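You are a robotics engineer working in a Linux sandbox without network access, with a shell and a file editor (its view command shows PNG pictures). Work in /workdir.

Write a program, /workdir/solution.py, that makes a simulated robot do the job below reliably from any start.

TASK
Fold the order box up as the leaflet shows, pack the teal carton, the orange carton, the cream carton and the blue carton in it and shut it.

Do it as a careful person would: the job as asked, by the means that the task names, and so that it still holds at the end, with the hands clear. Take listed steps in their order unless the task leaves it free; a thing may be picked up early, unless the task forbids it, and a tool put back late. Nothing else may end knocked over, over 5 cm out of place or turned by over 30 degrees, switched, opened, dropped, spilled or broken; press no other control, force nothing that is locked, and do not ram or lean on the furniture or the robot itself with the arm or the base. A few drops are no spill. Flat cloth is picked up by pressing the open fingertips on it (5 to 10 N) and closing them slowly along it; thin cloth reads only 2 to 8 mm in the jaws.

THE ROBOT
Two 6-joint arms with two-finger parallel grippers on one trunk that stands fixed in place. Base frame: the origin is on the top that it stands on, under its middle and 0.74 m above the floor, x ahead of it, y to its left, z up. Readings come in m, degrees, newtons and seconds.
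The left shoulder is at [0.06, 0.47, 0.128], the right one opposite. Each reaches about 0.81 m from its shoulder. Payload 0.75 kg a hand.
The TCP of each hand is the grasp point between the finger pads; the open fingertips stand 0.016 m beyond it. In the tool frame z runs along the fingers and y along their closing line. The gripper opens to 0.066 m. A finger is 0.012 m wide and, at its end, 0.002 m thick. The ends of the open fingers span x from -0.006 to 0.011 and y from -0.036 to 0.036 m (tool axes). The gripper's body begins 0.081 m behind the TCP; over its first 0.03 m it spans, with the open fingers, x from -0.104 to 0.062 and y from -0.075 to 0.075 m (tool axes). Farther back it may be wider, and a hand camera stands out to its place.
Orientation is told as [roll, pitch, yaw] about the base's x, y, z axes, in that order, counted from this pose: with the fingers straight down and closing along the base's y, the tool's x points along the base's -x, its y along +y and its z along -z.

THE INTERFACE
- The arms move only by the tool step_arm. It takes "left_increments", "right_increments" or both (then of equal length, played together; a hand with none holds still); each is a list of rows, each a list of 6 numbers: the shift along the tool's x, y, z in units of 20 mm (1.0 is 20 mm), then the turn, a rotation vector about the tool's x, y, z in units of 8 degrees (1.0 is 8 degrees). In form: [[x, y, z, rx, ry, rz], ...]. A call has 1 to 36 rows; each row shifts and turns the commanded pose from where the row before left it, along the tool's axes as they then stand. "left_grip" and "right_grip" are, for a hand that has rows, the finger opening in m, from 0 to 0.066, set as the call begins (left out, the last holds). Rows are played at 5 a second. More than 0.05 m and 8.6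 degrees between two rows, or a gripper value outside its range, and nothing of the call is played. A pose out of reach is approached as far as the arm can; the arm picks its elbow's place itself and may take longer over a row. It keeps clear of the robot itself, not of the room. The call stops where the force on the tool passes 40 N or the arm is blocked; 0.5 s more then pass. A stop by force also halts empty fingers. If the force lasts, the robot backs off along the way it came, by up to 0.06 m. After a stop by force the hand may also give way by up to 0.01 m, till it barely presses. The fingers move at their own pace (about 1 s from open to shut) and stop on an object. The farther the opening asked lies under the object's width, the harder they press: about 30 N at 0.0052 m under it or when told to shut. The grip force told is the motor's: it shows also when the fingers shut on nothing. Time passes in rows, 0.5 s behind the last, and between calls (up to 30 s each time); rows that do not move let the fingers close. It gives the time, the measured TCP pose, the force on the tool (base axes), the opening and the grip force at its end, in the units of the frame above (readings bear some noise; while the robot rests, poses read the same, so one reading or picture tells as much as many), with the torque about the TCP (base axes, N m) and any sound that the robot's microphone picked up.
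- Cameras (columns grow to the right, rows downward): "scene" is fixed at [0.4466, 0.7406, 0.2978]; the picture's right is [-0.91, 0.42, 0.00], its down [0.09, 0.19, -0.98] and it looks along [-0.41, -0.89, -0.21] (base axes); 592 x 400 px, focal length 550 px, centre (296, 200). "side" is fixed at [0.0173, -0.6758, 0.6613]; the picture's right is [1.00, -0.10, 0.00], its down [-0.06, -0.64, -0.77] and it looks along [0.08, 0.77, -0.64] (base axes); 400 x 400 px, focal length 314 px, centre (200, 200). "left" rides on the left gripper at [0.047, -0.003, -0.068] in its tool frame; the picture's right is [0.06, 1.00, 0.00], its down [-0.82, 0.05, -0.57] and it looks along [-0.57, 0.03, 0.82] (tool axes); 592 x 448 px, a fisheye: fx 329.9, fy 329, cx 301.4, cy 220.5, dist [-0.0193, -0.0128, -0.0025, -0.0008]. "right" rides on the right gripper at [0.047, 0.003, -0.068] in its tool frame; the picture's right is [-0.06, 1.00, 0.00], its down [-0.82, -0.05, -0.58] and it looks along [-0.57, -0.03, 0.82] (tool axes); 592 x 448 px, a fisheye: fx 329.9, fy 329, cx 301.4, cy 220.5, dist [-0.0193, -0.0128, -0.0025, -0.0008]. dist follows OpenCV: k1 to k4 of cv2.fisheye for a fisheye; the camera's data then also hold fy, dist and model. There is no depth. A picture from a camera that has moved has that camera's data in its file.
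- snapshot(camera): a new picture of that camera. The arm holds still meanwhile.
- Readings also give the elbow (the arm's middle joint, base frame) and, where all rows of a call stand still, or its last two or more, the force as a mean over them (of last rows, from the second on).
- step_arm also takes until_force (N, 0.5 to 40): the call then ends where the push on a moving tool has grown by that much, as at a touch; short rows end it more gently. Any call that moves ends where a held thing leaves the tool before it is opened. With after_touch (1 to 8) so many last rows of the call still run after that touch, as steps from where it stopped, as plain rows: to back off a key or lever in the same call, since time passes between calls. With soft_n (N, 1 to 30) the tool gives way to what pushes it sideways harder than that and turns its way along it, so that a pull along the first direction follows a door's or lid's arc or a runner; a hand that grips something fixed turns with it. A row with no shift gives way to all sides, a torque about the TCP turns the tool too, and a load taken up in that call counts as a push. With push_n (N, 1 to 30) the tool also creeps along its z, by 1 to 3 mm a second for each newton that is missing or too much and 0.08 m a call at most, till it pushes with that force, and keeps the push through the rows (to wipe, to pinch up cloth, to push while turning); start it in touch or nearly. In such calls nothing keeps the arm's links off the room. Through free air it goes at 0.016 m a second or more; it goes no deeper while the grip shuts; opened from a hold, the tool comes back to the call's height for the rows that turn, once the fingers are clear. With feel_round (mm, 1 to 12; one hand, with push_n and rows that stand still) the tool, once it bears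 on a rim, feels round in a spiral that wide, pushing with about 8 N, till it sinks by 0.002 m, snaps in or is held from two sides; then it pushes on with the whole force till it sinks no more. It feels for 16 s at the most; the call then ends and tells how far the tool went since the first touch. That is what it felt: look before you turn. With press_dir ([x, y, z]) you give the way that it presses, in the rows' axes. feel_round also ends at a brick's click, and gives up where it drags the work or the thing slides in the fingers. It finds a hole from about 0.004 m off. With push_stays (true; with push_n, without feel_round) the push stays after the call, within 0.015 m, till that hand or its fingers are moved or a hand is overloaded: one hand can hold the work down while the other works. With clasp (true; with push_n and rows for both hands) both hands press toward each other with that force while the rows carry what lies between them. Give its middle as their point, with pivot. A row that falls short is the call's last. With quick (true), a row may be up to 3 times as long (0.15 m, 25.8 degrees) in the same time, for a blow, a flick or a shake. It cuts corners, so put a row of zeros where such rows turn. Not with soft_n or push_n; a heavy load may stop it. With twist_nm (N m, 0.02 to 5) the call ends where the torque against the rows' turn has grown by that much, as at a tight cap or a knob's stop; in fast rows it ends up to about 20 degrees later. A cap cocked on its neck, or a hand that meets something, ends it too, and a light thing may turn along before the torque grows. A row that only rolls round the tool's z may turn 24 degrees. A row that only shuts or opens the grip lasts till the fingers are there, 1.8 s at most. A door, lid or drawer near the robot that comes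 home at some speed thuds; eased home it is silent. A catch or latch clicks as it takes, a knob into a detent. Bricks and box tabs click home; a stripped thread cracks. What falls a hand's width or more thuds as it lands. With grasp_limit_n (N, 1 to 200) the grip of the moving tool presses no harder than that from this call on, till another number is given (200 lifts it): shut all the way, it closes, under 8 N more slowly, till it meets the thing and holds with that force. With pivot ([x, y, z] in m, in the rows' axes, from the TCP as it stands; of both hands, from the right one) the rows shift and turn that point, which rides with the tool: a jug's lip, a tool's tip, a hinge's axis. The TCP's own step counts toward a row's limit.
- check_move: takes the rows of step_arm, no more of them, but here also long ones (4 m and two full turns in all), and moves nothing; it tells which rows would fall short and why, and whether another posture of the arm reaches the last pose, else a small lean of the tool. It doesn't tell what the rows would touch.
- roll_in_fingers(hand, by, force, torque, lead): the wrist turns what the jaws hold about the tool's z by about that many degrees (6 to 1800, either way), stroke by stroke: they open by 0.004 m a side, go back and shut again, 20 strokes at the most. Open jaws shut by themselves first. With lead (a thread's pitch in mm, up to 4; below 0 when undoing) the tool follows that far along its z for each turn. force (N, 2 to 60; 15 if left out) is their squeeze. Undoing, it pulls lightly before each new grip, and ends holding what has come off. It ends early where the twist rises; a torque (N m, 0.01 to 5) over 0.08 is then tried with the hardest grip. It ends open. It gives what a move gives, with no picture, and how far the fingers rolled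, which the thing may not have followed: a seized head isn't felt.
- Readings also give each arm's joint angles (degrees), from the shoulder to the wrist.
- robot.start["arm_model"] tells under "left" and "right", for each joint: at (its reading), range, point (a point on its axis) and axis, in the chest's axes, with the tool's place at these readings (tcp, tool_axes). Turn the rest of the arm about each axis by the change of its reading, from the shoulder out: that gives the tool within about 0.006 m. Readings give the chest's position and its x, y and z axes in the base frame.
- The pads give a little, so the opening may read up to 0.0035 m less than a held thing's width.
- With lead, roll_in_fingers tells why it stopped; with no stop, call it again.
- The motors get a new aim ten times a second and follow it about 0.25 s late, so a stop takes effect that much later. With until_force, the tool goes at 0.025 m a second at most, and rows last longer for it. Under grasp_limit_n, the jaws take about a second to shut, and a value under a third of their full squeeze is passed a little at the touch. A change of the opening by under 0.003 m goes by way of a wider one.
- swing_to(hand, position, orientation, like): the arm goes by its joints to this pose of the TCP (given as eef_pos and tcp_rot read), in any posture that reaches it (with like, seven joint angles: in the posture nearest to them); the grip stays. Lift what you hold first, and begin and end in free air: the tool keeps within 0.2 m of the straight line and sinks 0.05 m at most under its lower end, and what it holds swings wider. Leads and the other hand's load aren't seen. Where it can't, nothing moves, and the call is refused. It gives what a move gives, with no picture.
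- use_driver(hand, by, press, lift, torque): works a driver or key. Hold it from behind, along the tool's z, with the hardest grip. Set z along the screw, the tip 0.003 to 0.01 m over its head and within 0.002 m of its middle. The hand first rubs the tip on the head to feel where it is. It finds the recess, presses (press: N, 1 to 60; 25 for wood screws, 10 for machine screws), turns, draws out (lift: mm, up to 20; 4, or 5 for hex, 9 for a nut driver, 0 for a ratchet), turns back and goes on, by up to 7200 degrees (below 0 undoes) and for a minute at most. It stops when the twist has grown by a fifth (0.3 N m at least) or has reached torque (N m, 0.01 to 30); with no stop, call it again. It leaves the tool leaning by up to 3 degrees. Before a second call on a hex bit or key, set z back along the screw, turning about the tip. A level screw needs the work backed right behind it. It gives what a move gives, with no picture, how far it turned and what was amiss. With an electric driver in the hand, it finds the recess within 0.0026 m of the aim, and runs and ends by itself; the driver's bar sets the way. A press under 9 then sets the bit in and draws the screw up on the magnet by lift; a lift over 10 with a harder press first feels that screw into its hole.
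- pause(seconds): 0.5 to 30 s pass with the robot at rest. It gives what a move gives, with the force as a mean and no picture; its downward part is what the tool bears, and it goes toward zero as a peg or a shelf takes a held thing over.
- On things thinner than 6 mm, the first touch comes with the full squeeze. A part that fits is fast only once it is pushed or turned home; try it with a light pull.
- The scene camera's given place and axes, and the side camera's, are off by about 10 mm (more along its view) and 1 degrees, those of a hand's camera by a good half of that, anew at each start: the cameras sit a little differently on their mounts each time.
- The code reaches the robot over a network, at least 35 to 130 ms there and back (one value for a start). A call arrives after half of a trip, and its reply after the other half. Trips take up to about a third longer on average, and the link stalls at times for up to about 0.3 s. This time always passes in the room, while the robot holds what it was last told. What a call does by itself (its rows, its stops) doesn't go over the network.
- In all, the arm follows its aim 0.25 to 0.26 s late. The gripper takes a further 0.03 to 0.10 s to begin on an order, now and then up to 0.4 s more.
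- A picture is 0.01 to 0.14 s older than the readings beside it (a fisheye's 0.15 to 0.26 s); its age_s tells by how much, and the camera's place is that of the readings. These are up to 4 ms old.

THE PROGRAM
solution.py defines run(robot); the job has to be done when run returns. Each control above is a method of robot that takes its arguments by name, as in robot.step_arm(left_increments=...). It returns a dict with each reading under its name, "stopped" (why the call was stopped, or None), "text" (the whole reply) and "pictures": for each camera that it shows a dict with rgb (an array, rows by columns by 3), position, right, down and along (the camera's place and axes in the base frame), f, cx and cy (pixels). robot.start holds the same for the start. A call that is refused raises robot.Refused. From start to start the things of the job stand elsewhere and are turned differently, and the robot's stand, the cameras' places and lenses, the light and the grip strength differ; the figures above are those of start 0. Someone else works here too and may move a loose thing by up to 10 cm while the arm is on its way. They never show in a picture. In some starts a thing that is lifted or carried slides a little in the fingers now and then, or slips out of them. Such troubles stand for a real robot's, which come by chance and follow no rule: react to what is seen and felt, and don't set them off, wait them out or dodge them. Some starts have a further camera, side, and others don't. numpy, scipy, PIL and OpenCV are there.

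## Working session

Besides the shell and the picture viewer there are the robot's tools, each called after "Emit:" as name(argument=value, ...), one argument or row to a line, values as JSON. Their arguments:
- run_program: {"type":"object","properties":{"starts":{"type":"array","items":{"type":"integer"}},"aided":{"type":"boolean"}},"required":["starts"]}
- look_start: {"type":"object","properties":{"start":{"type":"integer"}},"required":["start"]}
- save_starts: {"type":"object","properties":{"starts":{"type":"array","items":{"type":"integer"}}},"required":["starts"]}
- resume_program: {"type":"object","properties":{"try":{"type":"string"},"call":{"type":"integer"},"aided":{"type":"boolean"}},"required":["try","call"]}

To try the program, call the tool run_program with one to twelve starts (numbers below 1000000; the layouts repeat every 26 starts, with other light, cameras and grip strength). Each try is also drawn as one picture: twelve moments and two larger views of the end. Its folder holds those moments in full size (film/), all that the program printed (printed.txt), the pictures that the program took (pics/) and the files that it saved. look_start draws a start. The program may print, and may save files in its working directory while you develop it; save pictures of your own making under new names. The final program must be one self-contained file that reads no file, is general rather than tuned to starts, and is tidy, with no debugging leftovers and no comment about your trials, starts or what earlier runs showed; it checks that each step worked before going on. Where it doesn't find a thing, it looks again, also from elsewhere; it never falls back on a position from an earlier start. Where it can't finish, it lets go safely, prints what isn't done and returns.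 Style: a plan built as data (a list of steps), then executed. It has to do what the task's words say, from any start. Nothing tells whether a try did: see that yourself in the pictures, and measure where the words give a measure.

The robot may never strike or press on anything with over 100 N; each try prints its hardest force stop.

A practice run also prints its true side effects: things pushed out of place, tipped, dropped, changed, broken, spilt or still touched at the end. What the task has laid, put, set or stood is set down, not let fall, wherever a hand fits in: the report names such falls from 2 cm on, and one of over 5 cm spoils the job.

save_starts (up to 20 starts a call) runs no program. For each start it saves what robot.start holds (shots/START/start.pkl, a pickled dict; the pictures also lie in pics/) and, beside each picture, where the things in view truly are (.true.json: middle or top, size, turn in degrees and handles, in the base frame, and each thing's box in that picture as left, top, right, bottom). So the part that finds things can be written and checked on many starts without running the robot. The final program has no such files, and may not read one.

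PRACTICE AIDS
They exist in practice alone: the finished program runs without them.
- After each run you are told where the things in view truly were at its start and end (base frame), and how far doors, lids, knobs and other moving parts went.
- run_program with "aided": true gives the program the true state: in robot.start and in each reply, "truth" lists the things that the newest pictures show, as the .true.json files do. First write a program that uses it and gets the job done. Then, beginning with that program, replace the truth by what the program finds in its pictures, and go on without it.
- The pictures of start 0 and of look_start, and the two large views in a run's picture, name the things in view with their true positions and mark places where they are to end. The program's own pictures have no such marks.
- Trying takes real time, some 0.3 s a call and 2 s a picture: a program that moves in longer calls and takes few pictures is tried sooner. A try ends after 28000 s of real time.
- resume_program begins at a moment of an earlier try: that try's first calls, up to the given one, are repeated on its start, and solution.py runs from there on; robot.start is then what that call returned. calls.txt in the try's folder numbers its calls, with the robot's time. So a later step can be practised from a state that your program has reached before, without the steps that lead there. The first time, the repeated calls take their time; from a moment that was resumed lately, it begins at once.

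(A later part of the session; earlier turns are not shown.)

```bash
cd /workdir; cat dev/p6_ways.py dev/p8_plan.py
```

```text
# ---------------------------------------------------------------- ways to place the hands (box frame)

HOVER = 0.065
LID_MIDDLE = 0.19
FRONT_LENGTH, FLAP_LENGTH = 0.101, 0.0398
PRISE_WIDTH, SCOOP_WIDTH = 0.06, 0.055
EVERYTHING = set(PANELS)


def crease_frame(name):
    """Origin on the table under the middle of a crease of the flat blank; x points across it toward the parent panel."""
    _, point, axis, _ = PANELS[name]
    inward = np.cross(axis, UP)
    return Pose(point * [1, 1, 0] + [0, LID_MIDDLE * ("wing" in name), 0], np.c_[inward, np.cross(UP, inward), UP])


def rear_finger(x, z, lean, spin, width, push=(0, 0), skew=0.0):
    """Hand pose in a crease frame that has the tip of the rear finger at x, z; for a width below 0, of the front finger."""
    R = hand_rot(skew, lean, spin)
    return Pose(np.array([x, 0, z]) + R[:, 1] * np.sign(spin) * width / 2, R, (push[0], 0, push[1]))


def on_arc(angle, radius, behind):
    """x and z of a point behind a panel that stands at an angle."""
    c, s = np.cos(np.radians(angle)), np.sin(np.radians(angle))
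    return -radius * c - behind * s, CARD / 2 + radius * s - behind * c


def arc_force(angle, along, across):
    c, s = np.cos(np.radians(angle)), np.sin(np.radians(angle))
    return along * c + across * s, -along * s + across * c


def astride(name, place, heading, spin, angles):
    """Hand pose with a panel between the fingertips, which lie at a place of the flat sheet and point along a heading on it."""
    z, y = rot_z(heading)[:, 0], UP * np.sign(spin)
    return panel_poses(angles)[name] @ Pose([*place, CARD / 2], np.c_[np.cross(y, z), y, z])


def with_hover(poses, height=HOVER):
    return [poses[0].shifted(UP * height)] + poses


def parking_place(arm):
    return Pose([0.27, arm.shoulder[1] * 0.85, 0.2], hand_rot(0))


def presses(places, states, touched, motions=(), leans=(15, 30, 42), hover=HOVER):
    """Shut fingers that press on a flat part at one of these places; with motions, they take it along."""
    turns = [(heading, lean, spin) for heading in range(0, 360, 30) for lean in (0, *leans) for spin in (0, 90, -90, 180)
             if lean or not spin]
    reaches = []
    for number, (u, v) in enumerate(places):
        for heading, lean, spin in turns:
            pose = Pose([u, v, CARD], hand_rot(heading, lean, spin))
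            poses = with_hover([pose], hover) + [motion @ pose for motion in motions]
            reaches.append(Reach(poses, 0.0, 0.002 * number + (lean / 42) ** 2 * 0.006))
    return reaches, states[:1] + states, touched


def clamps(angles, states, touched, motions=()):
    """Fingers that grip a wall from above: the rolled front wall, or else a side. With motions, they take it along."""
    if angles["top"] + angles["inner"] > 160:
        grips = [("front", (u, -0.095), 90, 0.0035) for u in (0, 0.04, -0.04, 0.07, -0.07)]
    else:
        grips = [(name, (su * 0.123, v), 90 + 90 * su, 0) for v in (0, 0.035, -0.035)
                 for name, su in (("left side", -1), ("right side", 1)) if angles[name] > 50]
    reaches = []
    for number, (name, place, heading, inward) in enumerate(grips):
        for tilt, spin in itertools.product((0, 15, -15, 30, -30, 42, -42), (1, -1)):
            pose = astride(name, place, heading + tilt, spin, angles).shifted([0, inward, 0])
            poses = with_hover([pose], 0.045) + [motion @ pose for motion in motions]
            reaches.append(Reach(poses, 0.03, 0.0005 * number + (tilt / 42) ** 2 * 0.004))
    return reaches, states[:1] + states, touched


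def moving_task(angles, motions):
    """One hand takes the box along by a wall; as long as it has none, both press on it."""
    if angles["left side"] > 50:
        return Task(angles, clamps(angles, [{}], EVERYTHING, motions))
    return Task(angles, *(presses(places, [{}], EVERYTHING, motions, (15, 30))
                          for places in ([(0, -0.03), (0.05, -0.03), (-0.05, -0.03)], [(0, 0.22), (0.05, 0.2), (-0.05, 0.2)])))


def prising(frame, spin, x, z, push=(0, 0)):
    """Hand pose with the rear fingertip at x, z; the front one stays just clear of the card till the hand has tilted over."""
    return frame @ rear_finger(x, z, 8.5 - min(20, 52 * z / PRISE_WIDTH), spin, PRISE_WIDTH, push)


def edge_height(name, angles):
    """How high a panel's free edge stands over the table."""
    _, point, axis, outline = PANELS[name]
    farthest = outline[(outline @ np.cross(UP, axis)[:2]).argmax()]
    return (panel_poses(angles)[name] @ [*farthest, 0])[2]


def carrying(frame, length, top):
    """Ways for the rear finger to get under a panel and carry it over: their poses, cost and style."""
    for spin, lean, skew in itertools.product((90, -90), (40, 32), (0, 12, -12, 25, -25, 35, -35)):
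        poses = [frame @ rear_finger(*on_arc(angle, radius, 0), lean, spin, SCOOP_WIDTH, skew=skew)
                 for angle, radius in ((0, length + 0.012), (top / 2, length - 0.01), (top, length - 0.01))]
        yield poses, abs(skew) / 5000 + (40 - lean) / 4000, dict(frame=frame, length=length, spin=spin, lean=lean, skew=skew)


def side_task(angles, name, top, **_):
    """A finger prises a side up by its edge, gets under it and carries it over."""
    frame, ears = crease_frame(name), [child for child in PANELS if PANELS[child][0] == name]
    reaches = [Reach(with_hover([prising(frame, style["spin"], *place) for place in ((-WALL, 0), (0.006 - WALL, 0.022))] + poses),
                     SCOOP_WIDTH, cost, **style) for poses, cost, style in carrying(frame, WALL, top)]
    states = [{name: angle} for angle in (0, 0, 30, 10, top / 2)] + [{name: top, **dict.fromkeys(ears, -45)}]
    places = [(frame @ [x, y, 0])[:2] for x, y in ((0.08, 0), (0.11, 0), (0.06, 0), (0.09, 0.025), (0.09, -0.025))]
    return Task(angles, (reaches, states, {name, "floor", *ears}), presses(places, states[::5], {"floor", "back"}),
                borne=[frame.p[:2], *places[3:]])


def flap_task(angles, name, top, **_):
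    """A finger gets under a flap of the raised lid and carries it over, while the other hand has the lid down on the table."""
    frame = crease_frame(name)
    if name == "flap":
        offsets, spots = (0.05, -0.05), ((0.046, 0), (0.046, 0.012), (0.046, -0.012))
    else:
        offsets, spots = (0,), ((0.08, 0), (0.065, 0.025), (0.065, -0.025), (0.1, 0))
    reaches = [Reach(with_hover(poses), SCOOP_WIDTH, cost, **style)
               for y in offsets for poses, cost, style in carrying(frame @ Pose([0, y, 0]), FLAP_LENGTH, top)]
    states = [{"floor": angles["back"], name: angle} for angle in (0, 0, top / 2, top)]
    places = [(frame @ [x, y, 0])[:2] for x, y in spots]
    return Task(angles, (reaches, states, {name, "lid"}), presses(places, states[::3], {"lid", name}, hover=0.08),
                borne=[(0.08, 0.24), (-0.08, 0.24)])


def ear_task(angles, name, top):
    """Fingers astride an ear turn it about its crease."""
    side, (su, sv) = PANELS[name][0], np.sign(PANELS[name][3][0])
    states = [{}, {name: 0}] + [{name: angle, side: 88} for angle in np.linspace(0, top, 5)[1:]]
    reaches = []
    for spin, tilt in itertools.product((1, -1), (0, 15, -15, 28)):
        grip = dict(name=name, place=(su * 0.129, sv * 0.104), heading=90 + 90 * su + su * sv * tilt, spin=spin)
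        poses = with_hover([astride(**grip, angles={**angles, **state}) for state in states[1:]], 0.04)
        reaches.append(Reach(poses, 0.02, abs(tilt) / 4000, grip=grip))
    places = [(-0.05 * su, 0), (0, -0.04 * sv), (0, 0.17)]
    return Task(angles, (reaches, states, {name, side}), presses(places, states[::5], {"floor", "lid"}), borne=places)


def roll_state(front, bend):
    """The inner wall's crease takes most of a bend till that wall meets the ears."""
    top = np.interp(bend, [0, 50, 145, 180], [0, 14, 25, 90])
    return {"front": front, "top": top, "inner": bend - top}


def inner_wall_fork(spin, front, bend):
    return astride("inner", (0, -0.136), 90, spin, roll_state(front, bend))


def bend_task(angles):
    """Fingers prise the front wall up, take its inner wall between them and bend that over."""
    reaches, frame = [], crease_frame("front")
    for spin, bend in itertools.product((90, -90), (105, 95, 85)):
        poses = [prising(frame, spin, -FRONT_LENGTH, 0), prising(frame, spin, 0.006 - FRONT_LENGTH, 0.034),
                 frame @ rear_finger(-FRONT_LENGTH - 0.012, 0, 40, spin, SCOOP_WIDTH)]
        poses += [inner_wall_fork(spin, *state) for state in ((20, 30), (64, 20), (36, bend - 6))]
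        reaches.append(Reach(with_hover(poses), 0.04, (105 - bend) / 3000,
                             frame=frame, length=FRONT_LENGTH, spin=spin, lean=40, skew=0, bend=bend))
    states = [roll_state(*state) for state in ((0, 0), (0, 0), (20, 0), (8, 0), (20, 30), (64, 20), (36, 95))]
    places = [(0, 0.03), (0.03, 0.03), (-0.03, 0.03), (0.05, 0.02), (-0.05, 0.02)]
    return Task(angles, (reaches, states, {"front", "top", "inner"}), presses(places, states[::6], {"floor"}), borne=[frame.p[:2]])


# The narrow top panel stays half open during the roll, so that the tabs pass over the floor; then it is pressed down.
# Angles of the three creases; the finger's distance from the last one, the hand's lean and its opening.
ROLL = [(24, 12, 30, 0.035, 20, 0.05), (60, 18, 38, 0.036, 20, 0.05), (88, 22, 42, 0.036, 18, 0.05), (90, 34, 60, 0.036, 10, 0.047),
        (90, 42, 72, 0.035, 5, 0.042), (90, 45, 90, 0.034, 2, 0.035), (90, 48, 107, 0.033, 0, 0.025), (90, 55, 120, 0.032, 0, 0.012)]


def rolling(u, spin, front, top, inner, distance, lean, width):
    """Hand pose with the front finger on the back of the inner wall."""
    frame = crease_frame("front")
    point = panel_poses({"front": front, "top": top, "inner": inner})["inner"] @ (PANELS["inner"][1] - [0, distance, CARD / 2])
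    x, _, z = frame.inv() @ point
    return (frame @ rear_finger(x, z, lean, spin, -width)).shifted([u, 0, 0])


def roll_task(angles):
    """Fingers push the front wall up and roll the inner wall over the ears; the other hand then presses on its top."""
    reaches = [Reach(with_hover([rolling(u, spin, *ROLL[i]).shifted([0, -0.03 * (i == 0), 0]) for i in (0, 2, 4, 7)], 0.04), 0.05,
                     abs(u) / 20, u=u, spin=spin) for u in (0, 0.03, -0.03) for spin in (90, -90)]
    states = [dict(zip(("front", "top", "inner"), ROLL[i])) for i in (0, 0, 2, 4, 7)]
    tops = [Reach(with_hover([Pose([side * u, -0.066, 0.0545], hand_rot(90 + 90 * side + skew, lean, spin))], 0.03), 0.0,
                  (lean + abs(skew) / 2) / 8000)
            for side, u, skew, lean, spin in itertools.product((1, -1), (0.06, 0.078), (0, 25, -25, 45, -45), (0, 15, 28, 40), (90, -90))]
    return Task(angles, (reaches, states, {"front", "top", "inner", "floor"}),
                presses([(0, 0.04), (0.035, 0.04), (-0.035, 0.04), (0, 0.1)], states[::2], {"floor", "back"}),
                (tops, states[-1:] * 2, EVERYTHING, -1))


def tipping(angle):
    """The motion of the box when it tips over its back crease."""
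    return panel_poses({"floor": angle})["floor"]


def tipping_task(angles, top):
    """One hand holds the back wall down; the other one tips the box by its front wall, so that the back crease gives."""
    states = [{"floor": angle, "back": angle} for angle in (0, top / 2, top)]
    return Task(angles, clamps(angles, states, EVERYTHING, [tipping(top / 2), tipping(top)]),
                presses([(0, 0.088), (0.015, 0.088), (-0.015, 0.088)], states[::2], {"floor", "back", "lid"}), borne=[(0, 0.15)])


def gripping(carton, heading, lean, spin):
    """Hand pose across a carton, which is given by the middle of its underside, with x along its length."""
    return carton @ Pose([0, 0, 0.009], hand_rot(heading, lean, spin))


GRIPS = list(itertools.product((0, 180), (0, 12, 24), (0, 180)))


def packing_task(angles, hands, **_):
    """The hand on the tray's side reaches all places in the box."""
    reaches = [Reach(with_hover([gripping(Pose([*place, CARD]), *grip) for place in PLACES.values()], 0.07), 0.034, grip[1] / 4000)
               for grip in GRIPS]
    return Task(angles, (reaches, [{}] * 5, EVERYTHING), hands=hands)


def carton_task(angles, carton, place):
    """A hand takes a carton from where it lies to its place in the box."""
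    reaches = []
    for (heading, lean, spin), turned in itertools.product(GRIPS, (0, 180)):
        taking, setting = gripping(carton, heading + turned, lean, spin), gripping(Pose([*place, CARD]), heading, lean, spin)
        poses = [taking.shifted(UP * 0.07), taking.shifted(UP * 0.03), setting.shifted(UP * 0.07), setting]
        reaches.append(Reach(poses, 0.034, lean / 4000, grip=(heading + turned, lean, spin)))
    return Task(angles, (reaches, [{}] * 4, EVERYTHING))


def touching(angles, name, v, R):
    """Hand pose with the shut fingertips against the outside of a panel, on the box's middle line."""
    panel = panel_poses(angles)[name]
    return Pose(panel @ [0, v, -np.abs(panel.R[:, 2] @ R[:, :2]) @ [0.0052, 0.002]], R)


def lid_push(back, lid, lean, spin, skew):
    """Hand pose with the tip of the rear finger on the outside of the lid."""
    frame = crease_frame("back")
    x, _, z = frame.inv() @ (panel_poses({"back": back, "lid": lid})["lid"] @ [0, 0.237, -0.002])
    return frame @ rear_finger(x, z, lean, spin, SCOOP_WIDTH, skew=skew)


RAISING = [(4, 0), (45, 0), (90, 0), (90, 25)]  # angles of the back wall and the lid


def raising_task(angles):
    """A finger gets under the sloping lid and pushes it past upright, so that its crease gives too."""
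    reaches = []
    for spin, skew, lean in itertools.product((90, -90), (0, 20, -20, 35, -35), (40, 32)):
        poses = [lid_push(*stage, lean, spin, skew) for stage in RAISING]
        reaches.append(Reach([poses[0].shifted(-0.075 * poses[0].R[:, 2])] + poses, SCOOP_WIDTH,
                             abs(skew) / 8000 + (40 - lean) / 4000, style=(lean, spin, skew)))
    states = [{}] * 2 + [{"back": back, "lid": lid} for back, lid in RAISING[1:]]
    places = [(0, -0.015), (0.03, -0.02), (-0.03, -0.02), (0, -0.03), (0.055, -0.015), (-0.055, -0.015)]
    return Task(angles, (reaches, states, {"lid", "flap"}), presses(places, states[1:], {"floor"}))


# Angles of the back wall and the lid, the finger's place on the lid, and how far the hand has risen from its first lean to its last.
CLOSING = [(30, 0, 0.222, 0), (60, 0, 0.222, 0), (90, 0, 0.218, 0.2), (90, 40, 0.172, 0.6), (90, 66, 0.165, 0.85), (90, 90, 0.165, 1)]


def closing(stage, first, last, spin, skew):
    back, lid, v, part = (np.interp(stage, range(len(CLOSING)), column) for column in np.transpose(CLOSING))
    return touching({"back": back, "lid": lid}, "lid", v, hand_rot(skew - 90, first + (last - first) * part, spin))


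def tucking(lid, flap, R):
    return touching({"back": 90, "lid": lid, "flap": flap}, "flap", 0.2527 + np.interp(lid, [68, 76], [0.03, 0.027]), R)


def shut_task(angles):
    """Shut fingers push the lid over, while the other hand stands against the front wall and then tucks the flap in."""
    reaches, stops = [], []
    for style in itertools.product((50, 40), (15, 32), (0, 90, -90), (0, 20, -20, 40, -40)):
        poses = [closing(stage, *style) for stage in range(len(CLOSING))]
        reaches.append(Reach(with_hover([poses[0].shifted([0, 0.025, 0])] + poses, 0.04), 0.0,
                             abs(style[3]) / 8000 + (50 - style[0]) / 5000, style=style))
    states = [{}] * 3 + [{"back": back, "lid": lid} for back, lid, *_ in CLOSING[1:]]
    for spin, skew, lean in itertools.product((0, 90, -90, 180), (0, 25, -25, 45, -45), (42, 52)):
        R = hand_rot(90 + skew, lean, spin)
        stop = touching({"front": 90}, "front", -0.105, R).shifted([0, -0.001, 0])
        stops.append(Reach([stop.shifted([0, -0.025, 0.05]), stop, tucking(68, 105, R)], 0.0, abs(skew) / 6000 + (52 - lean) / 8000))
    return Task(angles, (reaches, states, {"lid", "flap"}),
                (stops, [states[2], states[5], {"back": 90, "lid": 68, "flap": 105}], {"front", "top", "inner", "flap"}, -2))


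# ---------------------------------------------------------------- the plan

Step = collections.namedtuple("Step", "words task action settings result")


def make_plan(packer):
    """The steps: what they are called, how the hands can do them, what they do, and the angles that they leave."""
    plan = [Step(f"fold the {side} side up", side_task, "fold_side", dict(name=f"{side} side", top=152, seconds=8),
                 {f"{side} side": 90, f"{side} front ear": -32, f"{side} back ear": -32}) for side in ("left", "right")]
    plan += [Step(f"turn the {side} {end} ear in", ear_task, "fold_ear", dict(name=f"{side} {end} ear", top=160),
                  {f"{side} {end} ear": 86})
             for side, end in (("right", "front"), ("right", "back"), ("left", "back"), ("left", "front"))]
    plan += [Step("bend the front wall up", bend_task, "bend_front", {}, roll_state(24, 42)),
             Step("roll the inner wall into its slots", roll_task, "roll_front", {}, {**roll_state(90, 180), "left side": 90, "right side": 90})]
    plan += [Step("crease the back wall", tipping_task, "crease_back", dict(top=33), {"back": 11})]
    plan += [Step(f"fold the {name} up", flap_task, "fold_flap", dict(name=name, top=top, seconds=seconds), {name: rest})
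             for name, top, seconds, rest in (("flap", 116, 1, 60), ("left wing", 160, 6, 90), ("right wing", 160, 6, 90))]
    plan += [Step("raise the lid", raising_task, "raise_lid", {}, {"back": 48, "lid": 6})]
    plan += [Step(f"pack the {name} carton", packing_task, "pack", dict(name=name, hands=[packer]), {}) for name in CARTONS]
    plan += [Step("shut the lid", shut_task, "shut", {}, {"back": 90, "lid": 90})]
    return plan


def make_charts(plan, angles, arms, room):
    """A chart for each step, worked out from the last one back."""
    befores, charts, later = [], [], np.zeros([len(axis) for axis in STATIONS])
    for step in plan:
        befores.append(angles)
        angles = {**angles, **step.result}
    for step, before in zip(plan[::-1], befores[::-1]):
        same = step.task is packing_task and step is not plan[-2]
        charts.insert(0, charts[0] if same else Chart(step.task(before, **step.settings), before, arms, room, later))
        later = charts[0].total
    return charts
```

```bash
cd /workdir; sed -n 1,260p dev/p7_job.py
```

```text
# ---------------------------------------------------------------- the job

class Hands:
    """Travel, holding and the other moves that all steps share."""

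    def __init__(self, robot):
        self.rig = Rig(robot)
        self.arms = list(self.rig.arms.values())
        self.box, self.angles, self.room, self.holder = None, dict.fromkeys(PANELS, 0.0), None, None

    def move(self, paths, **options):
        """Leads the arms through poses of the box frame."""
        self.rig.move({arm: [self.box @ pose for pose in path] for arm, path in paths.items()}, **options)

    def pause(self, seconds):
        self.rig.take(self.rig.robot.pause(seconds=seconds))

    def other(self, arm):
        return self.arms[arm is self.arms[0]]

    def choose(self, task):
        return task.choose(self.arms, self.box, self.room)

    @staticmethod
    def points_of(arm):
        return arm_points(arm, arm.q, arm.tip, arm.width)

    def room_on_way(self, arm, start, end):
        """Least room that an arm has while it swings from some joint angles to others."""
        way = np.linspace(start, end, 3 + int(np.abs(end - start).max() / 0.2 + np.abs(end - start)[:3].max() / 0.06))[1:-1]
        points = np.vstack([arm_points(arm, q, arm.chain(q)[0] @ Pose(TIP), arm.width) for q in way])
        return min(gap_between(points, self.points_of(self.other(arm))) - 0.004, points[:, 2].min(), self.room.gaps(points).min(),
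                   *(gaps_to_block(points, *block).min() for block in panel_blocks(self.box, self.angles).values()))

    def find_way(self, arm, tip, q):
        """Stops of a free way to a pose of the base frame: direct, or by places above its ends and nearer to the arm's side."""
        def via(end, seed, height, pull):
            away = (parking_place(arm).p - end.p) * [1, 1, 0]
            pose = end.shifted(UP * height + pull * away / max(np.linalg.norm(away), 0.1))
            return pose, arm.joints_for(pose, seed, arm.way)

        ends = [(arm.tip, arm.q), (tip, q)]
        for height, pull in ((0.05, 0.02), (0.09, 0.07), (0.1, 0.15)):
            for chosen in ([], ends[1:], ends[:1], ends):
                try:
                    stops = [via(*end, height, pull) for end in chosen] + ends[1:]
                except Trouble:
                    continue
                joints = [arm.q] + [stop[1] for stop in stops]
                if all(self.room_on_way(arm, a, b) > 0.008 for a, b in zip(joints, joints[1:])):
                    return stops
        return None

    def travel(self, arm, tip, q, needs=None):
        """Swings an arm to a pose of the base frame. The other arm makes way for this, and for the points needed afterward."""
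        other = self.other(arm)
        stops = self.find_way(arm, tip, q)
        crowded = needs is not None and gap_between(needs, self.points_of(other)) < 0.014
        if (crowded or not stops) and needs is not None and other is not self.holder:
            self.park(other)
            stops = self.find_way(arm, tip, q)
        if not stops:
            raise Trouble(f"the {arm.name} arm finds no free way")
        for stop in stops:
            self.rig.swing(arm, *stop)

    def park(self, arm):
        tip = parking_place(arm)
        if arm.goal.gap(tip)[0] > 0.01:
            self.travel(arm, tip, arm.joints_along(tip)[0])

    def go_over(self, reach):
        self.travel(reach.arm, self.box @ reach.poses[0], reach.q[0], np.vstack(reach.points))

    def lift(self, arm, by=HOVER, **options):
        here = arm.goal.pressing(0)
        self.rig.move({arm: [here, here.shifted(UP * by)]}, pace=0.03, **options)

    def land(self, arm, path, **options):
        """Comes down gently on the last pose of a path; returns how much higher than that it has come to rest."""
        end = path[-1]
        self.move({arm: path[:-1] + [end.shifted(UP * z) for z in (0.016, 0.008, 0.004, 0.001)] + [end.shifted(UP * -0.002).pressing(1)]},
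                  pace=0.015, **options)
        return arm.tip.p[2] - (self.box @ end).p[2]

    def hold_down(self, reach, newtons):
        """Presses the shut fingers on the box; returns their pose."""
        self.go_over(reach)
        pose = reach.poses[1]
        pose = pose.shifted(UP * self.land(reach.arm, [pose], grip={reach.arm: 0.0})).pressing(newtons)
        self.move({reach.arm: [pose]})
        self.holder = reach.arm
        return pose

    def clamp(self, reach, newtons):
        """Grips the front wall and presses it down."""
        arm, pose = reach.arm, reach.poses[1]
        self.go_over(reach)
        self.move({arm: [reach.poses[0]] * 2 + [pose.shifted(UP * 0.002)]}, grip={arm: 0.03}, pace=0.012)
        self.move({arm: [pose.shifted(UP * 0.002)] * 3 + [pose.shifted(UP * 0.002).pressing(newtons)]}, grip={arm: 0.0})
        self.holder = arm

    def let_go(self):
        """Takes the holding hand off the box."""
        arm, self.holder = self.holder, None
        if arm.width > 0.0008:
            self.rig.move({arm: [arm.goal.pressing(0)] * 2}, grip={arm: 0.03})
        self.lift(arm)


class Job(Hands):

    def bring(self, chart):
        """Moves the box till the hands can get at it for a task."""
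        for _ in range(8):
            cell, room = cell_of(self.box), chart.task.room_at(self.arms, self.box, self.room)
            if cramp_cost(room) + chart.later[cell] <= chart.moving[cell] + chart.effort * MOVE_COST:
                return
            self.shift(chart.route(self.box))

    def shift(self, route):
        """Takes the box along stations, as far as one hold on it reaches."""
        print('   shift',np.round(self.box.p[:2]*1e3),round(self.box.yaw),'->',np.round(route[-1].p[:2]*1e3),round(route[-1].yaw),len(route))
        way = [self.box] + route
        for _ in range(2):
            way[1:-1] = [a.toward(c, 0.5).toward(b, 0.34) for a, b, c in zip(way, way[1:], way[2:])]
        motions = [self.box.inv() @ place for place in way[1:]]
        while True:
            try:
                work, *helps = self.choose(moving_task(self.angles, motions[::-2][::-1]))
                break
            except Trouble:
                if len(motions) == 1:
                    raise
                motions = motions[:len(motions) * 2 // 3]
        if helps:
            self.slide([work, *helps], motions)
        else:
            self.clamp(work, 0)
            self.move({work.arm: [motion @ work.poses[1].shifted(UP * 0.002) for motion in motions]}, pace=0.018, swing=7)
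        self.box = self.box @ motions[-1]
        self.let_go()
        self.look(work.arm)

    def slide(self, reaches, motions):
        """Both hands press on the flat blank and take it along; the one that has farther to go presses harder."""
        ways = [motions[-1] @ reach.poses[1].p - reach.poses[1].p for reach in reaches]
        lengths = np.linalg.norm(ways, axis=1)
        paths = {}
        for reach, way, length in zip(reaches, ways, lengths):
            pose = self.hold_down(reach, 5 + 7 * length / lengths.max())
            pull = 9 * way / max(length, 0.01) * length / lengths.max()
            paths[reach.arm] = [Pose((motion @ pose).p, (motion @ pose).R, pose.push + pull) for motion in motions]
        self.move(paths, pace=0.012, swing=4)
        self.lift(reaches[0].arm)

    def rear_tip(self, work):
        """Where the rear fingertip is, in the crease frame."""
        return (self.box @ work.frame).inv() @ (work.arm.tip @ [0, -np.sign(work.spin) * work.arm.width / 2, 0])

    def prise(self, work, lifting=6.0, squeeze=11.5):
        """Presses a finger pad against a flat panel's edge and lifts it by friction, till the crease gives.

        The jaws, closing with a limited force, keep the pad pressed on however the arms give way."""
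        arm, length, rise = work.arm, work.length, min(0.58 * work.length, 0.036)

        def at(x, z, push=(0, 0)):
            return prising(work.frame, work.spin, x - length, z, push).shifted(UP * table)

        table = 0.0
        self.land(arm, [at(-0.005, 0.001)], grip={arm: PRISE_WIDTH})
        table, push = self.rear_tip(work)[2], 1.2 * squeeze
        self.move({arm: [at(-0.005 * (1 - k), 0, (push * k, -3 - 0.3 * push * k)) for k in (0.33, 0.67, 1)]})
        o = f'prise z0={table*1e3:.1f} g{arm.squeeze}'
        for _ in range(3):
            if arm.squeeze > 0.45 * squeeze:
                break
            push += min(7, 2.6 * (0.55 * squeeze - arm.squeeze))
            self.move({arm: [at(0, 0, (push, -3 - 0.25 * push))]}); o += f' g{arm.squeeze}'
        o += f' N{push:.0f} at{(self.rear_tip(work)+[length,0,0])*1e3} z{((self.box @ work.frame).inv() @ arm.tip).R[:,2]}'
        arc = [at(length - np.sqrt(length ** 2 - z ** 2), z, (push, lifting * min(1, z / 0.008) - push * z / length))
               for z in np.linspace(0, rise, 9)[1:]]
        self.move({arm: [self.box.inv() @ arm.goal] * 4 + arc}, pace=0.008, wait=2, grip={arm: 0.0}, grasp_limit_n=squeeze)
        o += f' -> g{arm.squeeze} w{arm.width*1e3:.0f} at{self.rear_tip(work)*1e3} {self.rig.robot.ang()}'
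        self.move({arm: [at(0, rise), at(-0.003, 0.06), work.poses[0]]}, pace=0.015, grip={arm: min(arm.width + 0.005, OPEN)}, grasp_limit_n=200)
        print(o)

    def prise_up(self, name, work, hold, **style):
        self.hold_down(hold, 23)
        self.go_over(work)
        for attempt in range(5):
            self.look(work.arm)
            if edge_height(name, self.angles) > 0.0045:
                return
            if attempt < 4:
                self.prise(work, **style)
        raise Trouble(f"the {name} does not come up")

    @staticmethod
    def scooping(work, x, z, push=(0, 0)):
        return work.frame @ rear_finger(x, z, work.lean, work.spin, SCOOP_WIDTH, push, work.skew)

    def scoop(self, work, onward):
        """Gets the rear finger under a prised panel and goes on through places of the crease frame."""
        length = work.length
        table = self.land(work.arm, [self.scooping(work, -length - 0.012, 0.035), self.scooping(work, -length - 0.005, 0.0015)],
                          grip={work.arm: SCOOP_WIDTH}, swing=7.7)
        report(self.rig, f'land {table*1e3:.1f}', self.box, [work.arm])
        under = [(x - length, z + max(table, -0.0015)) for x, z in ((-0.004, 0.003), (-0.001, 0.004), (0.002, 0.005), (0.005, 0.006))]
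        self.move({work.arm: [self.scooping(work, *place) for place in under + onward]}, pace=0.012)
        report(self.rig, 'top', self.box)

    def carry_over(self, work, top, seconds, first):
        """Folds a panel far past upright and holds it there, so that it springs back to about upright."""
        arm, length = work.arm, work.length

        def place(angle, newtons=4.5):
            radius = length - np.interp(angle, [20, 55, 120, 145], [0.006, 0.011, 0.011, 0.008])
            return *on_arc(angle, radius, np.interp(angle, [10, 50], [0.005, 0.002])), arc_force(angle, 0, newtons)

        first([place(angle) for angle in np.linspace(0.85 / length, top - 12, 16)])
        for angle, newtons in ((top - 6, 5), (top, 6), (top, 10), (top, 15), (top, 20)):
            x, _, z = self.rear_tip(work)
            print('   over', newtons, np.degrees(np.arctan2(z - CARD / 2, -x)) + 6, np.hypot(x, z), arm.force, self.rig.robot.ang())
            if np.degrees(np.arctan2(z - CARD / 2, -x)) + 6 > top - 3:
                break
            if np.linalg.norm(arm.force) > 27:
                self.pause(2)
            self.move({arm: [self.scooping(work, *place(angle, newtons))]}, wait=2)
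        self.pause(seconds)
        report(self.rig, 'held', self.box)
        back = [place(angle, 0) for angle in np.linspace(top, 60, 7)]
        self.move({arm: [self.scooping(work, *place) for place in back + [(-length, 0.045), (-length, 0.08)]]})

    def fold_side(self, work, hold, name, top, seconds):
        self.prise_up(name, work, hold)
        self.carry_over(work, top, seconds, lambda places: self.scoop(work, places))
        self.angles[name] = 85
        self.let_go()
        self.look(work.arm)

    def fold_flap(self, work, hold, name, top, seconds):
        """Lets the lid hover till a finger is under the flap's edge, then presses it down on the table."""
        self.go_over(hold)
        self.look(hold.arm)
        pose = hold.poses[1]
        pose = pose.shifted(UP * self.land(hold.arm, [pose], grip={hold.arm: 0.0}))
        report(self.rig, 'lid down', self.box, [hold.arm])
        self.move({hold.arm: [pose.shifted(UP * 0.012)]})
        self.holder, self.angles["floor"] = hold.arm, self.angles["back"]
        self.go_over(work)
        self.scoop(work, [])

        def first(places):
            self.move({hold.arm: [pose.shifted(UP * 0.006).pressing(4), pose.pressing(12), pose.pressing(22)],
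                       work.arm: [self.scooping(work, *places[0])]}, wait=1)
            report(self.rig, 'pressed', self.box)
            self.move({work.arm: [self.scooping(work, *place) for place in places[1:4]]}, pace=0.012)
```

```bash
cd /workdir; sed -n 260,460p dev/p7_job.py; cat dev/devlib.py
```

```text
            self.move({work.arm: [self.scooping(work, *place) for place in places[1:4]]}, pace=0.012)
            report(self.rig, 'first', self.box)
            self.move({work.arm: [self.scooping(work, *place) for place in places[4:]]}, pace=0.012)

        self.carry_over(work, top, seconds, first)
        self.angles.update({name: 95, "floor": 0.0})
        self.let_go()
        self.look(work.arm)

    def fold_ear(self, work, hold, name, top):
        arm, side = work.arm, PANELS[name][0]
        self.hold_down(hold, 14)
        self.go_over(work)
        self.look(arm)

        def at(angle, upright=88.0):
            return astride(**work.grip, angles={name: angle, side: upright})

        start = max(self.angles[name], 0)
        first = Pose(at(self.angles[name], self.angles[side]).p, at(start, self.angles[side]).R)
        self.move({arm: [first.shifted(UP * 0.03), first.shifted(UP * 0.03), first]}, grip={arm: 0.04}, pace=0.01)
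        self.move({arm: [first] * 2 + [at(angle) for angle in np.linspace(start, top, 23)]}, grip={arm: 0.001}, pace=0.008, swing=7.7)
        report(self.rig, 'ear', self.box)
        self.pause(2)
        self.move({arm: [at(angle) for angle in np.linspace(top, 86, 12)[1:]]}, swing=7.7)
        self.move({arm: [at(86), at(86), at(86).shifted(UP * 0.045)]}, grip={arm: 0.025}, pace=0.015)
        self.angles[name] = 85
        self.let_go()
        self.look(arm)

    def bend_front(self, work, hold):
        """Raises the front wall halfway and bends its inner wall over."""
        arm = work.arm
        self.prise_up("inner", work, hold, lifting=4.0)
        behind = [work.frame.inv() @ (panel_poses(roll_state(front, bend))["inner"] @ [0, v, -0.002])
                  for front, bend, v in ((3, 15, -0.165), (8, 22, -0.162), (14, 28, -0.156), (20, 30, -0.147), (20, 30, -0.136))]
        self.scoop(work, [(x, z, (0, 2)) for x, _, z in behind])
        first = inner_wall_fork(work.spin, 20, 30)
        self.move({arm: [first]}, grip={arm: 0.001}, pace=0.007, wait=2)
        report(self.rig, 'fork', self.box)
        self.move({arm: [inner_wall_fork(work.spin, *state) for state in ((45, 25), (64, 20), (64, 20), (64, 20), (52, 55), (36, work.bend - 6))]}, swing=7.7, pace=0.008)
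        report(self.rig, 'bent', self.box)
        self.pause(4)
        last = inner_wall_fork(work.spin, 32, 48)
        self.move({arm: [inner_wall_fork(work.spin, 34, 74), last]}, swing=7.7)
        self.move({arm: [last, last, last.shifted(-0.06 * last.R[:, 2])]}, grip={arm: 0.04}, pace=0.015)
        self.angles.update(roll_state(28, 50))
        self.let_go()
        self.look(arm)

    def roll_front(self, work, hold, press):
        """Pushes the front wall up, rolls the inner wall over and holds it there while the other hand presses it home."""
        arm = work.arm
        self.hold_down(hold, 18)
        self.go_over(work)
        self.look(arm)

        def at(*stage):
            return rolling(work.u, work.spin, *stage)

        found = [self.angles[name] for name in ("front", "top", "inner")]
        first = at(*found, *ROLL[0][3:])
        self.move({arm: [first.shifted([0, -0.024, 0.04]), first.shifted([0, -0.024, 0]), first]}, grip={arm: ROLL[0][5]}, pace=0.012)
        self.move({arm: [at(found[0] / 2 + 30, *found[1:], *ROLL[0][3:]), at(*ROLL[1]), at(*ROLL[2])]}, pace=0.008)
        for stage in ROLL[3:]:
            self.move({arm: [at(*stage)]}, grip={arm: stage[5]}, pace=0.007)
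            report(self.rig, f'roll {stage}', self.box, [arm])
        home = at(90, 60, 120, 0.032, 0, 0.009)
        self.move({arm: [home] * 4}, grip={arm: 0.0}, grasp_limit_n=16)
        report(self.rig, 'home', self.box)
        self.angles.update({"front": 90, "top": 60, "inner": 120, "left side": 90, "right side": 90})
        self.let_go()
        self.holder = arm
        self.go_over(press)
        top = press.poses[1]
        top = top.shifted(UP * self.land(press.arm, [top]))
        report(self.rig, 'landed', self.box)
        self.move({press.arm: [top.shifted(UP * -0.002).pressing(27)], arm: [home.shifted(UP * -0.002).pressing(6)]}, wait=1)
        report(self.rig, 'press', self.box)
        for limit in (10, 6):
            self.move({arm: [home.shifted(UP * -0.002).pressing(6)] * 3}, grip={arm: 0.0}, grasp_limit_n=limit)
            report(self.rig, f'limit {limit}', self.box)
        self.move({press.arm: [top.shifted(UP * -0.0035).pressing(30)]}, wait=1)
        report(self.rig, 'press', self.box)
        self.move({arm: [home] * 2}, grip={arm: 0.016}, grasp_limit_n=200)
        report(self.rig, 'open', self.box)
        self.pause(2)
        report(self.rig, 'wait', self.box)
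        self.lift(press.arm)
        report(self.rig, 'lifted', self.box)
        self.move({arm: [home, home, home.shifted(UP * 0.07)]}, grip={arm: 0.035}, pace=0.015)
        self.holder = None
        self.angles.update(roll_state(90, 180))
        self.look(arm)
        if self.angles["front"] < 80:
            raise Trouble("the inner wall has not caught")

    def crease_back(self, work, hold, top):
        """Tips the box against the held back wall; once it stands again, the back wall and the lid slope up."""
        arm, rest = work.arm, 0.6 * (top - 14)
        self.hold_down(hold, 20)
        self.go_over(work)
        self.look(arm)
        self.clamp(work, 0)
        self.holder, grip = hold.arm, work.poses[1].shifted(UP * 0.002)
        for angles in (np.linspace(0, 18, 5)[1:], np.linspace(18, top, 4)[1:]):
            self.move({arm: [(tipping(angle) @ grip).pressing(-3) for angle in angles]}, pace=0.012)
            report(self.rig, 'tip', self.box)
        self.pause(2)
        last = tipping(rest) @ grip
        self.move({arm: [tipping((top + rest) / 2) @ grip, last]}, pace=0.012)
        report(self.rig, 'back', self.box)
        self.move({arm: [last] * 3 + [last.shifted(-0.05 * last.R[:, 2])]}, grip={arm: 0.03}, pace=0.015)
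        self.angles["back"] = rest
        self.let_go()
        self.look(arm)

    def raise_lid(self, work, hold):
        arm = work.arm
        self.hold_down(hold, 16)
        self.go_over(work)
        self.look(arm)
        arc = [lid_push(*stage, *work.style) for a, b in zip(RAISING, RAISING[1:]) for stage in np.linspace(a, b, 4, endpoint=False)]
        self.move({arm: work.poses[:1] * 3 + arc + work.poses[-1:]}, grip={arm: SCOOP_WIDTH}, pace=0.018)
        report(self.rig, 'raised', self.box)
        self.pause(3)
        last = lid_push(62, 0, *work.style)
        self.move({arm: arc[:5:-1] + [last, last.shifted(-0.06 * last.R[:, 2])]}, pace=0.025)
        self.angles.update(back=48, lid=6)
        self.let_go()
        self.look(arm)

    def pack(self, _, name, hands):
        length, width, height = CARTONS[name]
        carton = self.find_carton(name)
        work, = self.choose(carton_task(self.angles, self.box.inv() @ carton, PLACES[name]))
        arm, setting = work.arm, work.poses[3]
        self.go_over(work)
        carton = self.find_carton(name, arm)
        taking = gripping(carton, *work.grip)
        self.rig.move({arm: [taking.shifted(UP * 0.04)] * 2 + [taking]}, grip={arm: OPEN}, pace=0.015)
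        report(self.rig, 'down', self.box, [arm])
        self.rig.move({arm: [taking] * 5}, grip={arm: 0.0}, grasp_limit_n=18)
        report(self.rig, 'grip', self.box, [arm])
        self.lift(arm, 0.06)
        corners = np.array(list(itertools.product(np.linspace(-0.5, 0.5, 4), (-0.5, 0, 0.5), (0, 1)))) * CARTONS[name]
        arm.load = (taking.inv() @ carton) @ corners
        self.travel(arm, self.box @ work.poses[2], work.q[2], np.vstack(work.points))
        self.look(arm)
        self.move({arm: [work.poses[2], setting.shifted(UP * 0.012), setting.shifted(UP * 0.005), setting.shifted(UP * -0.001)]}, pace=0.015)
        report(self.rig, 'set', self.box, [arm])
        arm.load = arm.load[:0]
        self.move({arm: [setting] * 3 + [setting.shifted(UP * 0.02), work.poses[2]]}, grip={arm: arm.width + 0.007}, grasp_limit_n=200, pace=0.015)
        print('   carton', self.box.inv() @ self.find_carton(name, arm).p * 1e3)

    def shut(self, work, stop):
        arm, R = work.arm, stop.poses[1].R
        self.go_over(stop)
        self.look(stop.arm)
        self.move({stop.arm: [stop.poses[1].shifted([0, -0.015, 0]), stop.poses[1]]}, grip={stop.arm: 0.0}, pace=0.012)
        self.holder = stop.arm
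        self.go_over(work)

        def lid(angle, newtons):
            return closing(4 + (angle - 66) / 24, *work.style).pressing(newtons)

        self.move({arm: work.poses[1:3] + [closing(stage, *work.style) for stage in np.linspace(0, 2, 7)]}, grip={arm: 0.0}, pace=0.015)
        report(self.rig, 'push', self.box)
        self.move({arm: [closing(stage, *work.style).pressing(2 * (stage - 2)) for stage in np.linspace(2, 4, 7)]}, pace=0.012)
        report(self.rig, 'push', self.box)
        out = stop.poses[1].shifted([0, -0.028, 0])
        self.move({stop.arm: [out, out.shifted(UP * 0.06), tucking(66, 40, R).shifted([0, -0.008, 0.004])]})
        report(self.rig, 'ready', self.box)
        self.move({arm: [lid(66, 4)], stop.arm: [tucking(66, angle, R) for angle in np.linspace(45, 105, 6)]}, pace=0.008)
        report(self.rig, 'tuck', self.box)
        for angle in (70, 74, 77):
            self.move({arm: [lid(angle, 6)], stop.arm: [tucking(angle, 105, R)]}, pace=0.006)
            report(self.rig, f'tuck {angle}', self.box)
        self.move({arm: [lid(79, 6)], stop.arm: [tucking(77, 105, R).shifted([0, -0.03, 0.004])]}, pace=0.008)
        report(self.rig, 'out', self.box)
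        for angle, newtons in ((85, 7), (90, 9), (90, 15)):
            self.move({arm: [lid(angle, newtons)]}, pace=0.006)
            report(self.rig, f'push {angle}', self.box, [arm])
        self.pause(5)
        self.move({arm: [lid(90, 0).shifted(UP * 0.012)]}); report(self.rig, 'ease', self.box, [arm])
        self.move({arm: [lid(90, 0).shifted([0, 0.06, 0.09])], stop.arm: [stop.poses[0]]}); report(self.rig, 'ease', self.box, [arm])
        self.angles.update(back=90, lid=90)
        self.holder = None
        self.look(arm)
import glob,pickle,time,sys,os
for _f in sorted(glob.glob('/workdir/dev/p[0-9]*_*.py')): exec(compile(open(_f).read(),_f,'exec'))
np.set_printoptions(precision=2,suppress=True,linewidth=200)
class Spy:
    """wraps robot: counts calls, keeps truth"""
    def __init__(s,robot,n=0):
        s.robot=robot;s.start=robot.start;s.Refused=robot.Refused;s.n=n;s.truth={};s.take(robot.start);s.last=robot.start
    def take(s,r):
        s.fresh=set()
        for t in r.get('truth') or []: n=t['name'].replace('order box ','');s.truth[n]=t;s.fresh.add(n)
    def __getattr__(s,name):
        def f(**k):
            r=getattr(s.robot,name)(**k);s.n+=1
            if name!='check_move': s.take(r)
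            if name not in('snapshot','check_move'): s.last=r
            x=[l for l in r['text'].split('\n') if not l.startswith(('left_','right_','t:','chest','left joints','right joints','stops so far','taken'))]
            if x and name!='check_move': print('  !!',s.n,x)
            return r
        return f
    def box(s):
        t=s.truth['order box'];return on_table(t['centre'][0],t['centre'][1],t['yaw'])
    def ang(s):
        t=s.truth.get('order box')
        if not t: return ''
        return f"box {t['centre']} {t['yaw']} t{t['tilt']} "+' '.join(''.join(w[0] for w in n.split())+f"={t['now']:.0f}"+('' if n in s.fresh else '?') for n,t in s.truth.items() if abs(t.get('now',0))>.7)
def report(rig,tag,box=None,arms=None):
    o=[]
    for a in arms or rig.arms.values():
        B=(box or Pose([0,0,0])).inv()
        o.append(f"{a.name[0]} at{np.round((B@a.tip.p)*1e3).astype(int)} e{np.round(B.R@(a.tip.p-a.goal.p)*1e3,1)} F{np.round(B.R@a.force).astype(int)} w{a.width*1e3:.1f} g{a.squeeze:.1f}")
    print(rig.robot.n,tag,' | '.join(o),rig.robot.ang())
def dump(rig,extra=None):
    pickle.dump(({n:a.__dict__ for n,a in rig.arms.items()},extra,rig.robot.truth),open(f'state{rig.robot.n}.pkl','wb'));print('STATE',rig.robot.n)
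def load(robot,run,n):
    d,extra,truth=pickle.load(open(glob.glob(f'/workdir/runs/{run}*/state{n}.pkl')[0],'rb'))
    rig=Rig.__new__(Rig);rig.robot=Spy(robot,n);rig.robot.truth={**truth,**rig.robot.truth};rig.arms={}
    for k,v in d.items(): a=Arm.__new__(Arm);a.__dict__.update(v);rig.arms[k]=a
    return rig,extra

def room_for(layout,tray=None,leaf=None):
    if layout=='B': t=Pose([.12,-.23,0],rot_z(-90));leaf=Pose([leaf or .46,0,0],rot_y(30));table=(-.07,1)
    else: t=Pose([.135,.195,0],rot_z(90));leaf=Pose([leaf or -.19,0,0],rot_z(180)@rot_y(30));table=(-1,.30)
    if tray: t=on_table(*tray['centre'][:2],tray['yaw'])
    return Room([(t,np.array([-.087,-.102,0]),np.array([.087,.102,.024])),(leaf,np.array([0,-.4,0]),np.array([.2,.4,.33]))],table)
class Dev(Job):
    pics=True
    def look(s,arm=None):
        R=s.rig.robot
        for a in [arm] if arm else s.arms:
            if s.pics:
                pic=s.rig.picture(a.name)
                pickle.dump((pic,dict(a.__dict__),s.box,dict(s.angles),R.truth,R.fresh,s.off),open(f'view{R.n}.pkl','wb'))
        s.box=s.off@R.box()
        for n,t in R.truth.items():
            k={'front wall':'front','wall top':'top','inner wall':'inner','back wall':'back','lid flap':'flap'}.get(n,n.replace('lid ',''))
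            if k in PANELS and 'now' in t and n in R.fresh: s.angles[k]=t['now']
    def find_carton(s,name,arm=None):
        if arm: s.look(arm)
        t=s.rig.robot.truth[name+' carton'];return s.off@Pose(np.subtract(t['centre'],[0,0,CARTONS[name][2]/2]),rot_z(t['yaw']))
    def choose(s,task):
        def d(x): p=x.poses[1];return f'{x.arm.name[0]} c{x.cost*1e3:.0f} {np.round(p.p*1e3).astype(int)} z{np.round(p.R[:,2],1)} x{np.round(p.R[:,0],1)} q5 {np.degrees(np.abs(x.q[:,4]).min()):.0f}'
        r=Job.choose(s,task)
        print(f'   use room {r[0].room*1e3:.0f}',' || '.join(d(x) for x in r if x))
        return r
    def go(s,plan,charts):
        for step,chart in zip(plan,charts):
            try:
                s.bring(chart);s.step=step.words;getattr(s,step.action)(*s.choose(chart.task),**step.settings);s.after(step);s.say(step.words);s.save()
            except Trouble as e:
                s.say(f'FAILED {step.words} {e}');s.save();raise
    def after(s,step): pass
    def save(s): dump(s.rig,{k:v for k,v in s.__dict__.items() if k not in('rig','arms','room')})
    def say(s,tag): print('##',s.rig.robot.n,tag,s.rig.robot.ang())
def resume(robot,run,n,cls=None):
    rig,extra=load(robot,run,n);j=(cls or Dev).__new__(cls or Dev);j.rig=rig;j.arms=list(rig.arms.values())
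    for a in j.arms: a.shoulder=a.chain(np.zeros(6))[2][1];a.load=np.zeros((0,3))
    j.holder=None
    if isinstance(extra,dict): j.__dict__.update(extra)
    else: j.box=extra;j.off=extra@rig.robot.box().inv();j.angles=dict.fromkeys(PANELS,0.)
    return j
def cached_charts(j,key,plan):
    import hashlib
    h=hashlib.md5(''.join(open(f).read() for f in sorted(glob.glob('/workdir/dev/p[56]_*.py'))).encode()+repr([(s.task.__name__,s.settings.get('top'),s.settings.get('place'),s.result) for s in plan]).encode()).hexdigest()[:8]
    f=f'/workdir/tmp/charts_{key}_{h}.pkl'
    if os.path.exists(f): return pickle.load(open(f,'rb'))
    c=make_charts(plan,dict.fromkeys(PANELS,0.),j.arms,j.room)
    try: pickle.dump(c,open(f,'wb'))
    except OSError: pass
    return c

LOG=[]
_take=Rig.take
def _logged(rig,reply):
    r=_take(rig,reply)
    if isinstance(rig.robot,Spy):
        LOG.append((rig.robot.n,{n:dict(q=a.q.copy(),qc=a.q_command.copy(),way=a.way.copy(),F=a.force,M=reply[n+'_moment'],w=a.width,g=a.squeeze,push=a.goal.push,e=a.tip.p-a.goal.p) for n,a in rig.arms.items()}))
        pickle.dump(LOG,open('log.pkl','wb'))
    return r
Rig.take=_logged
```

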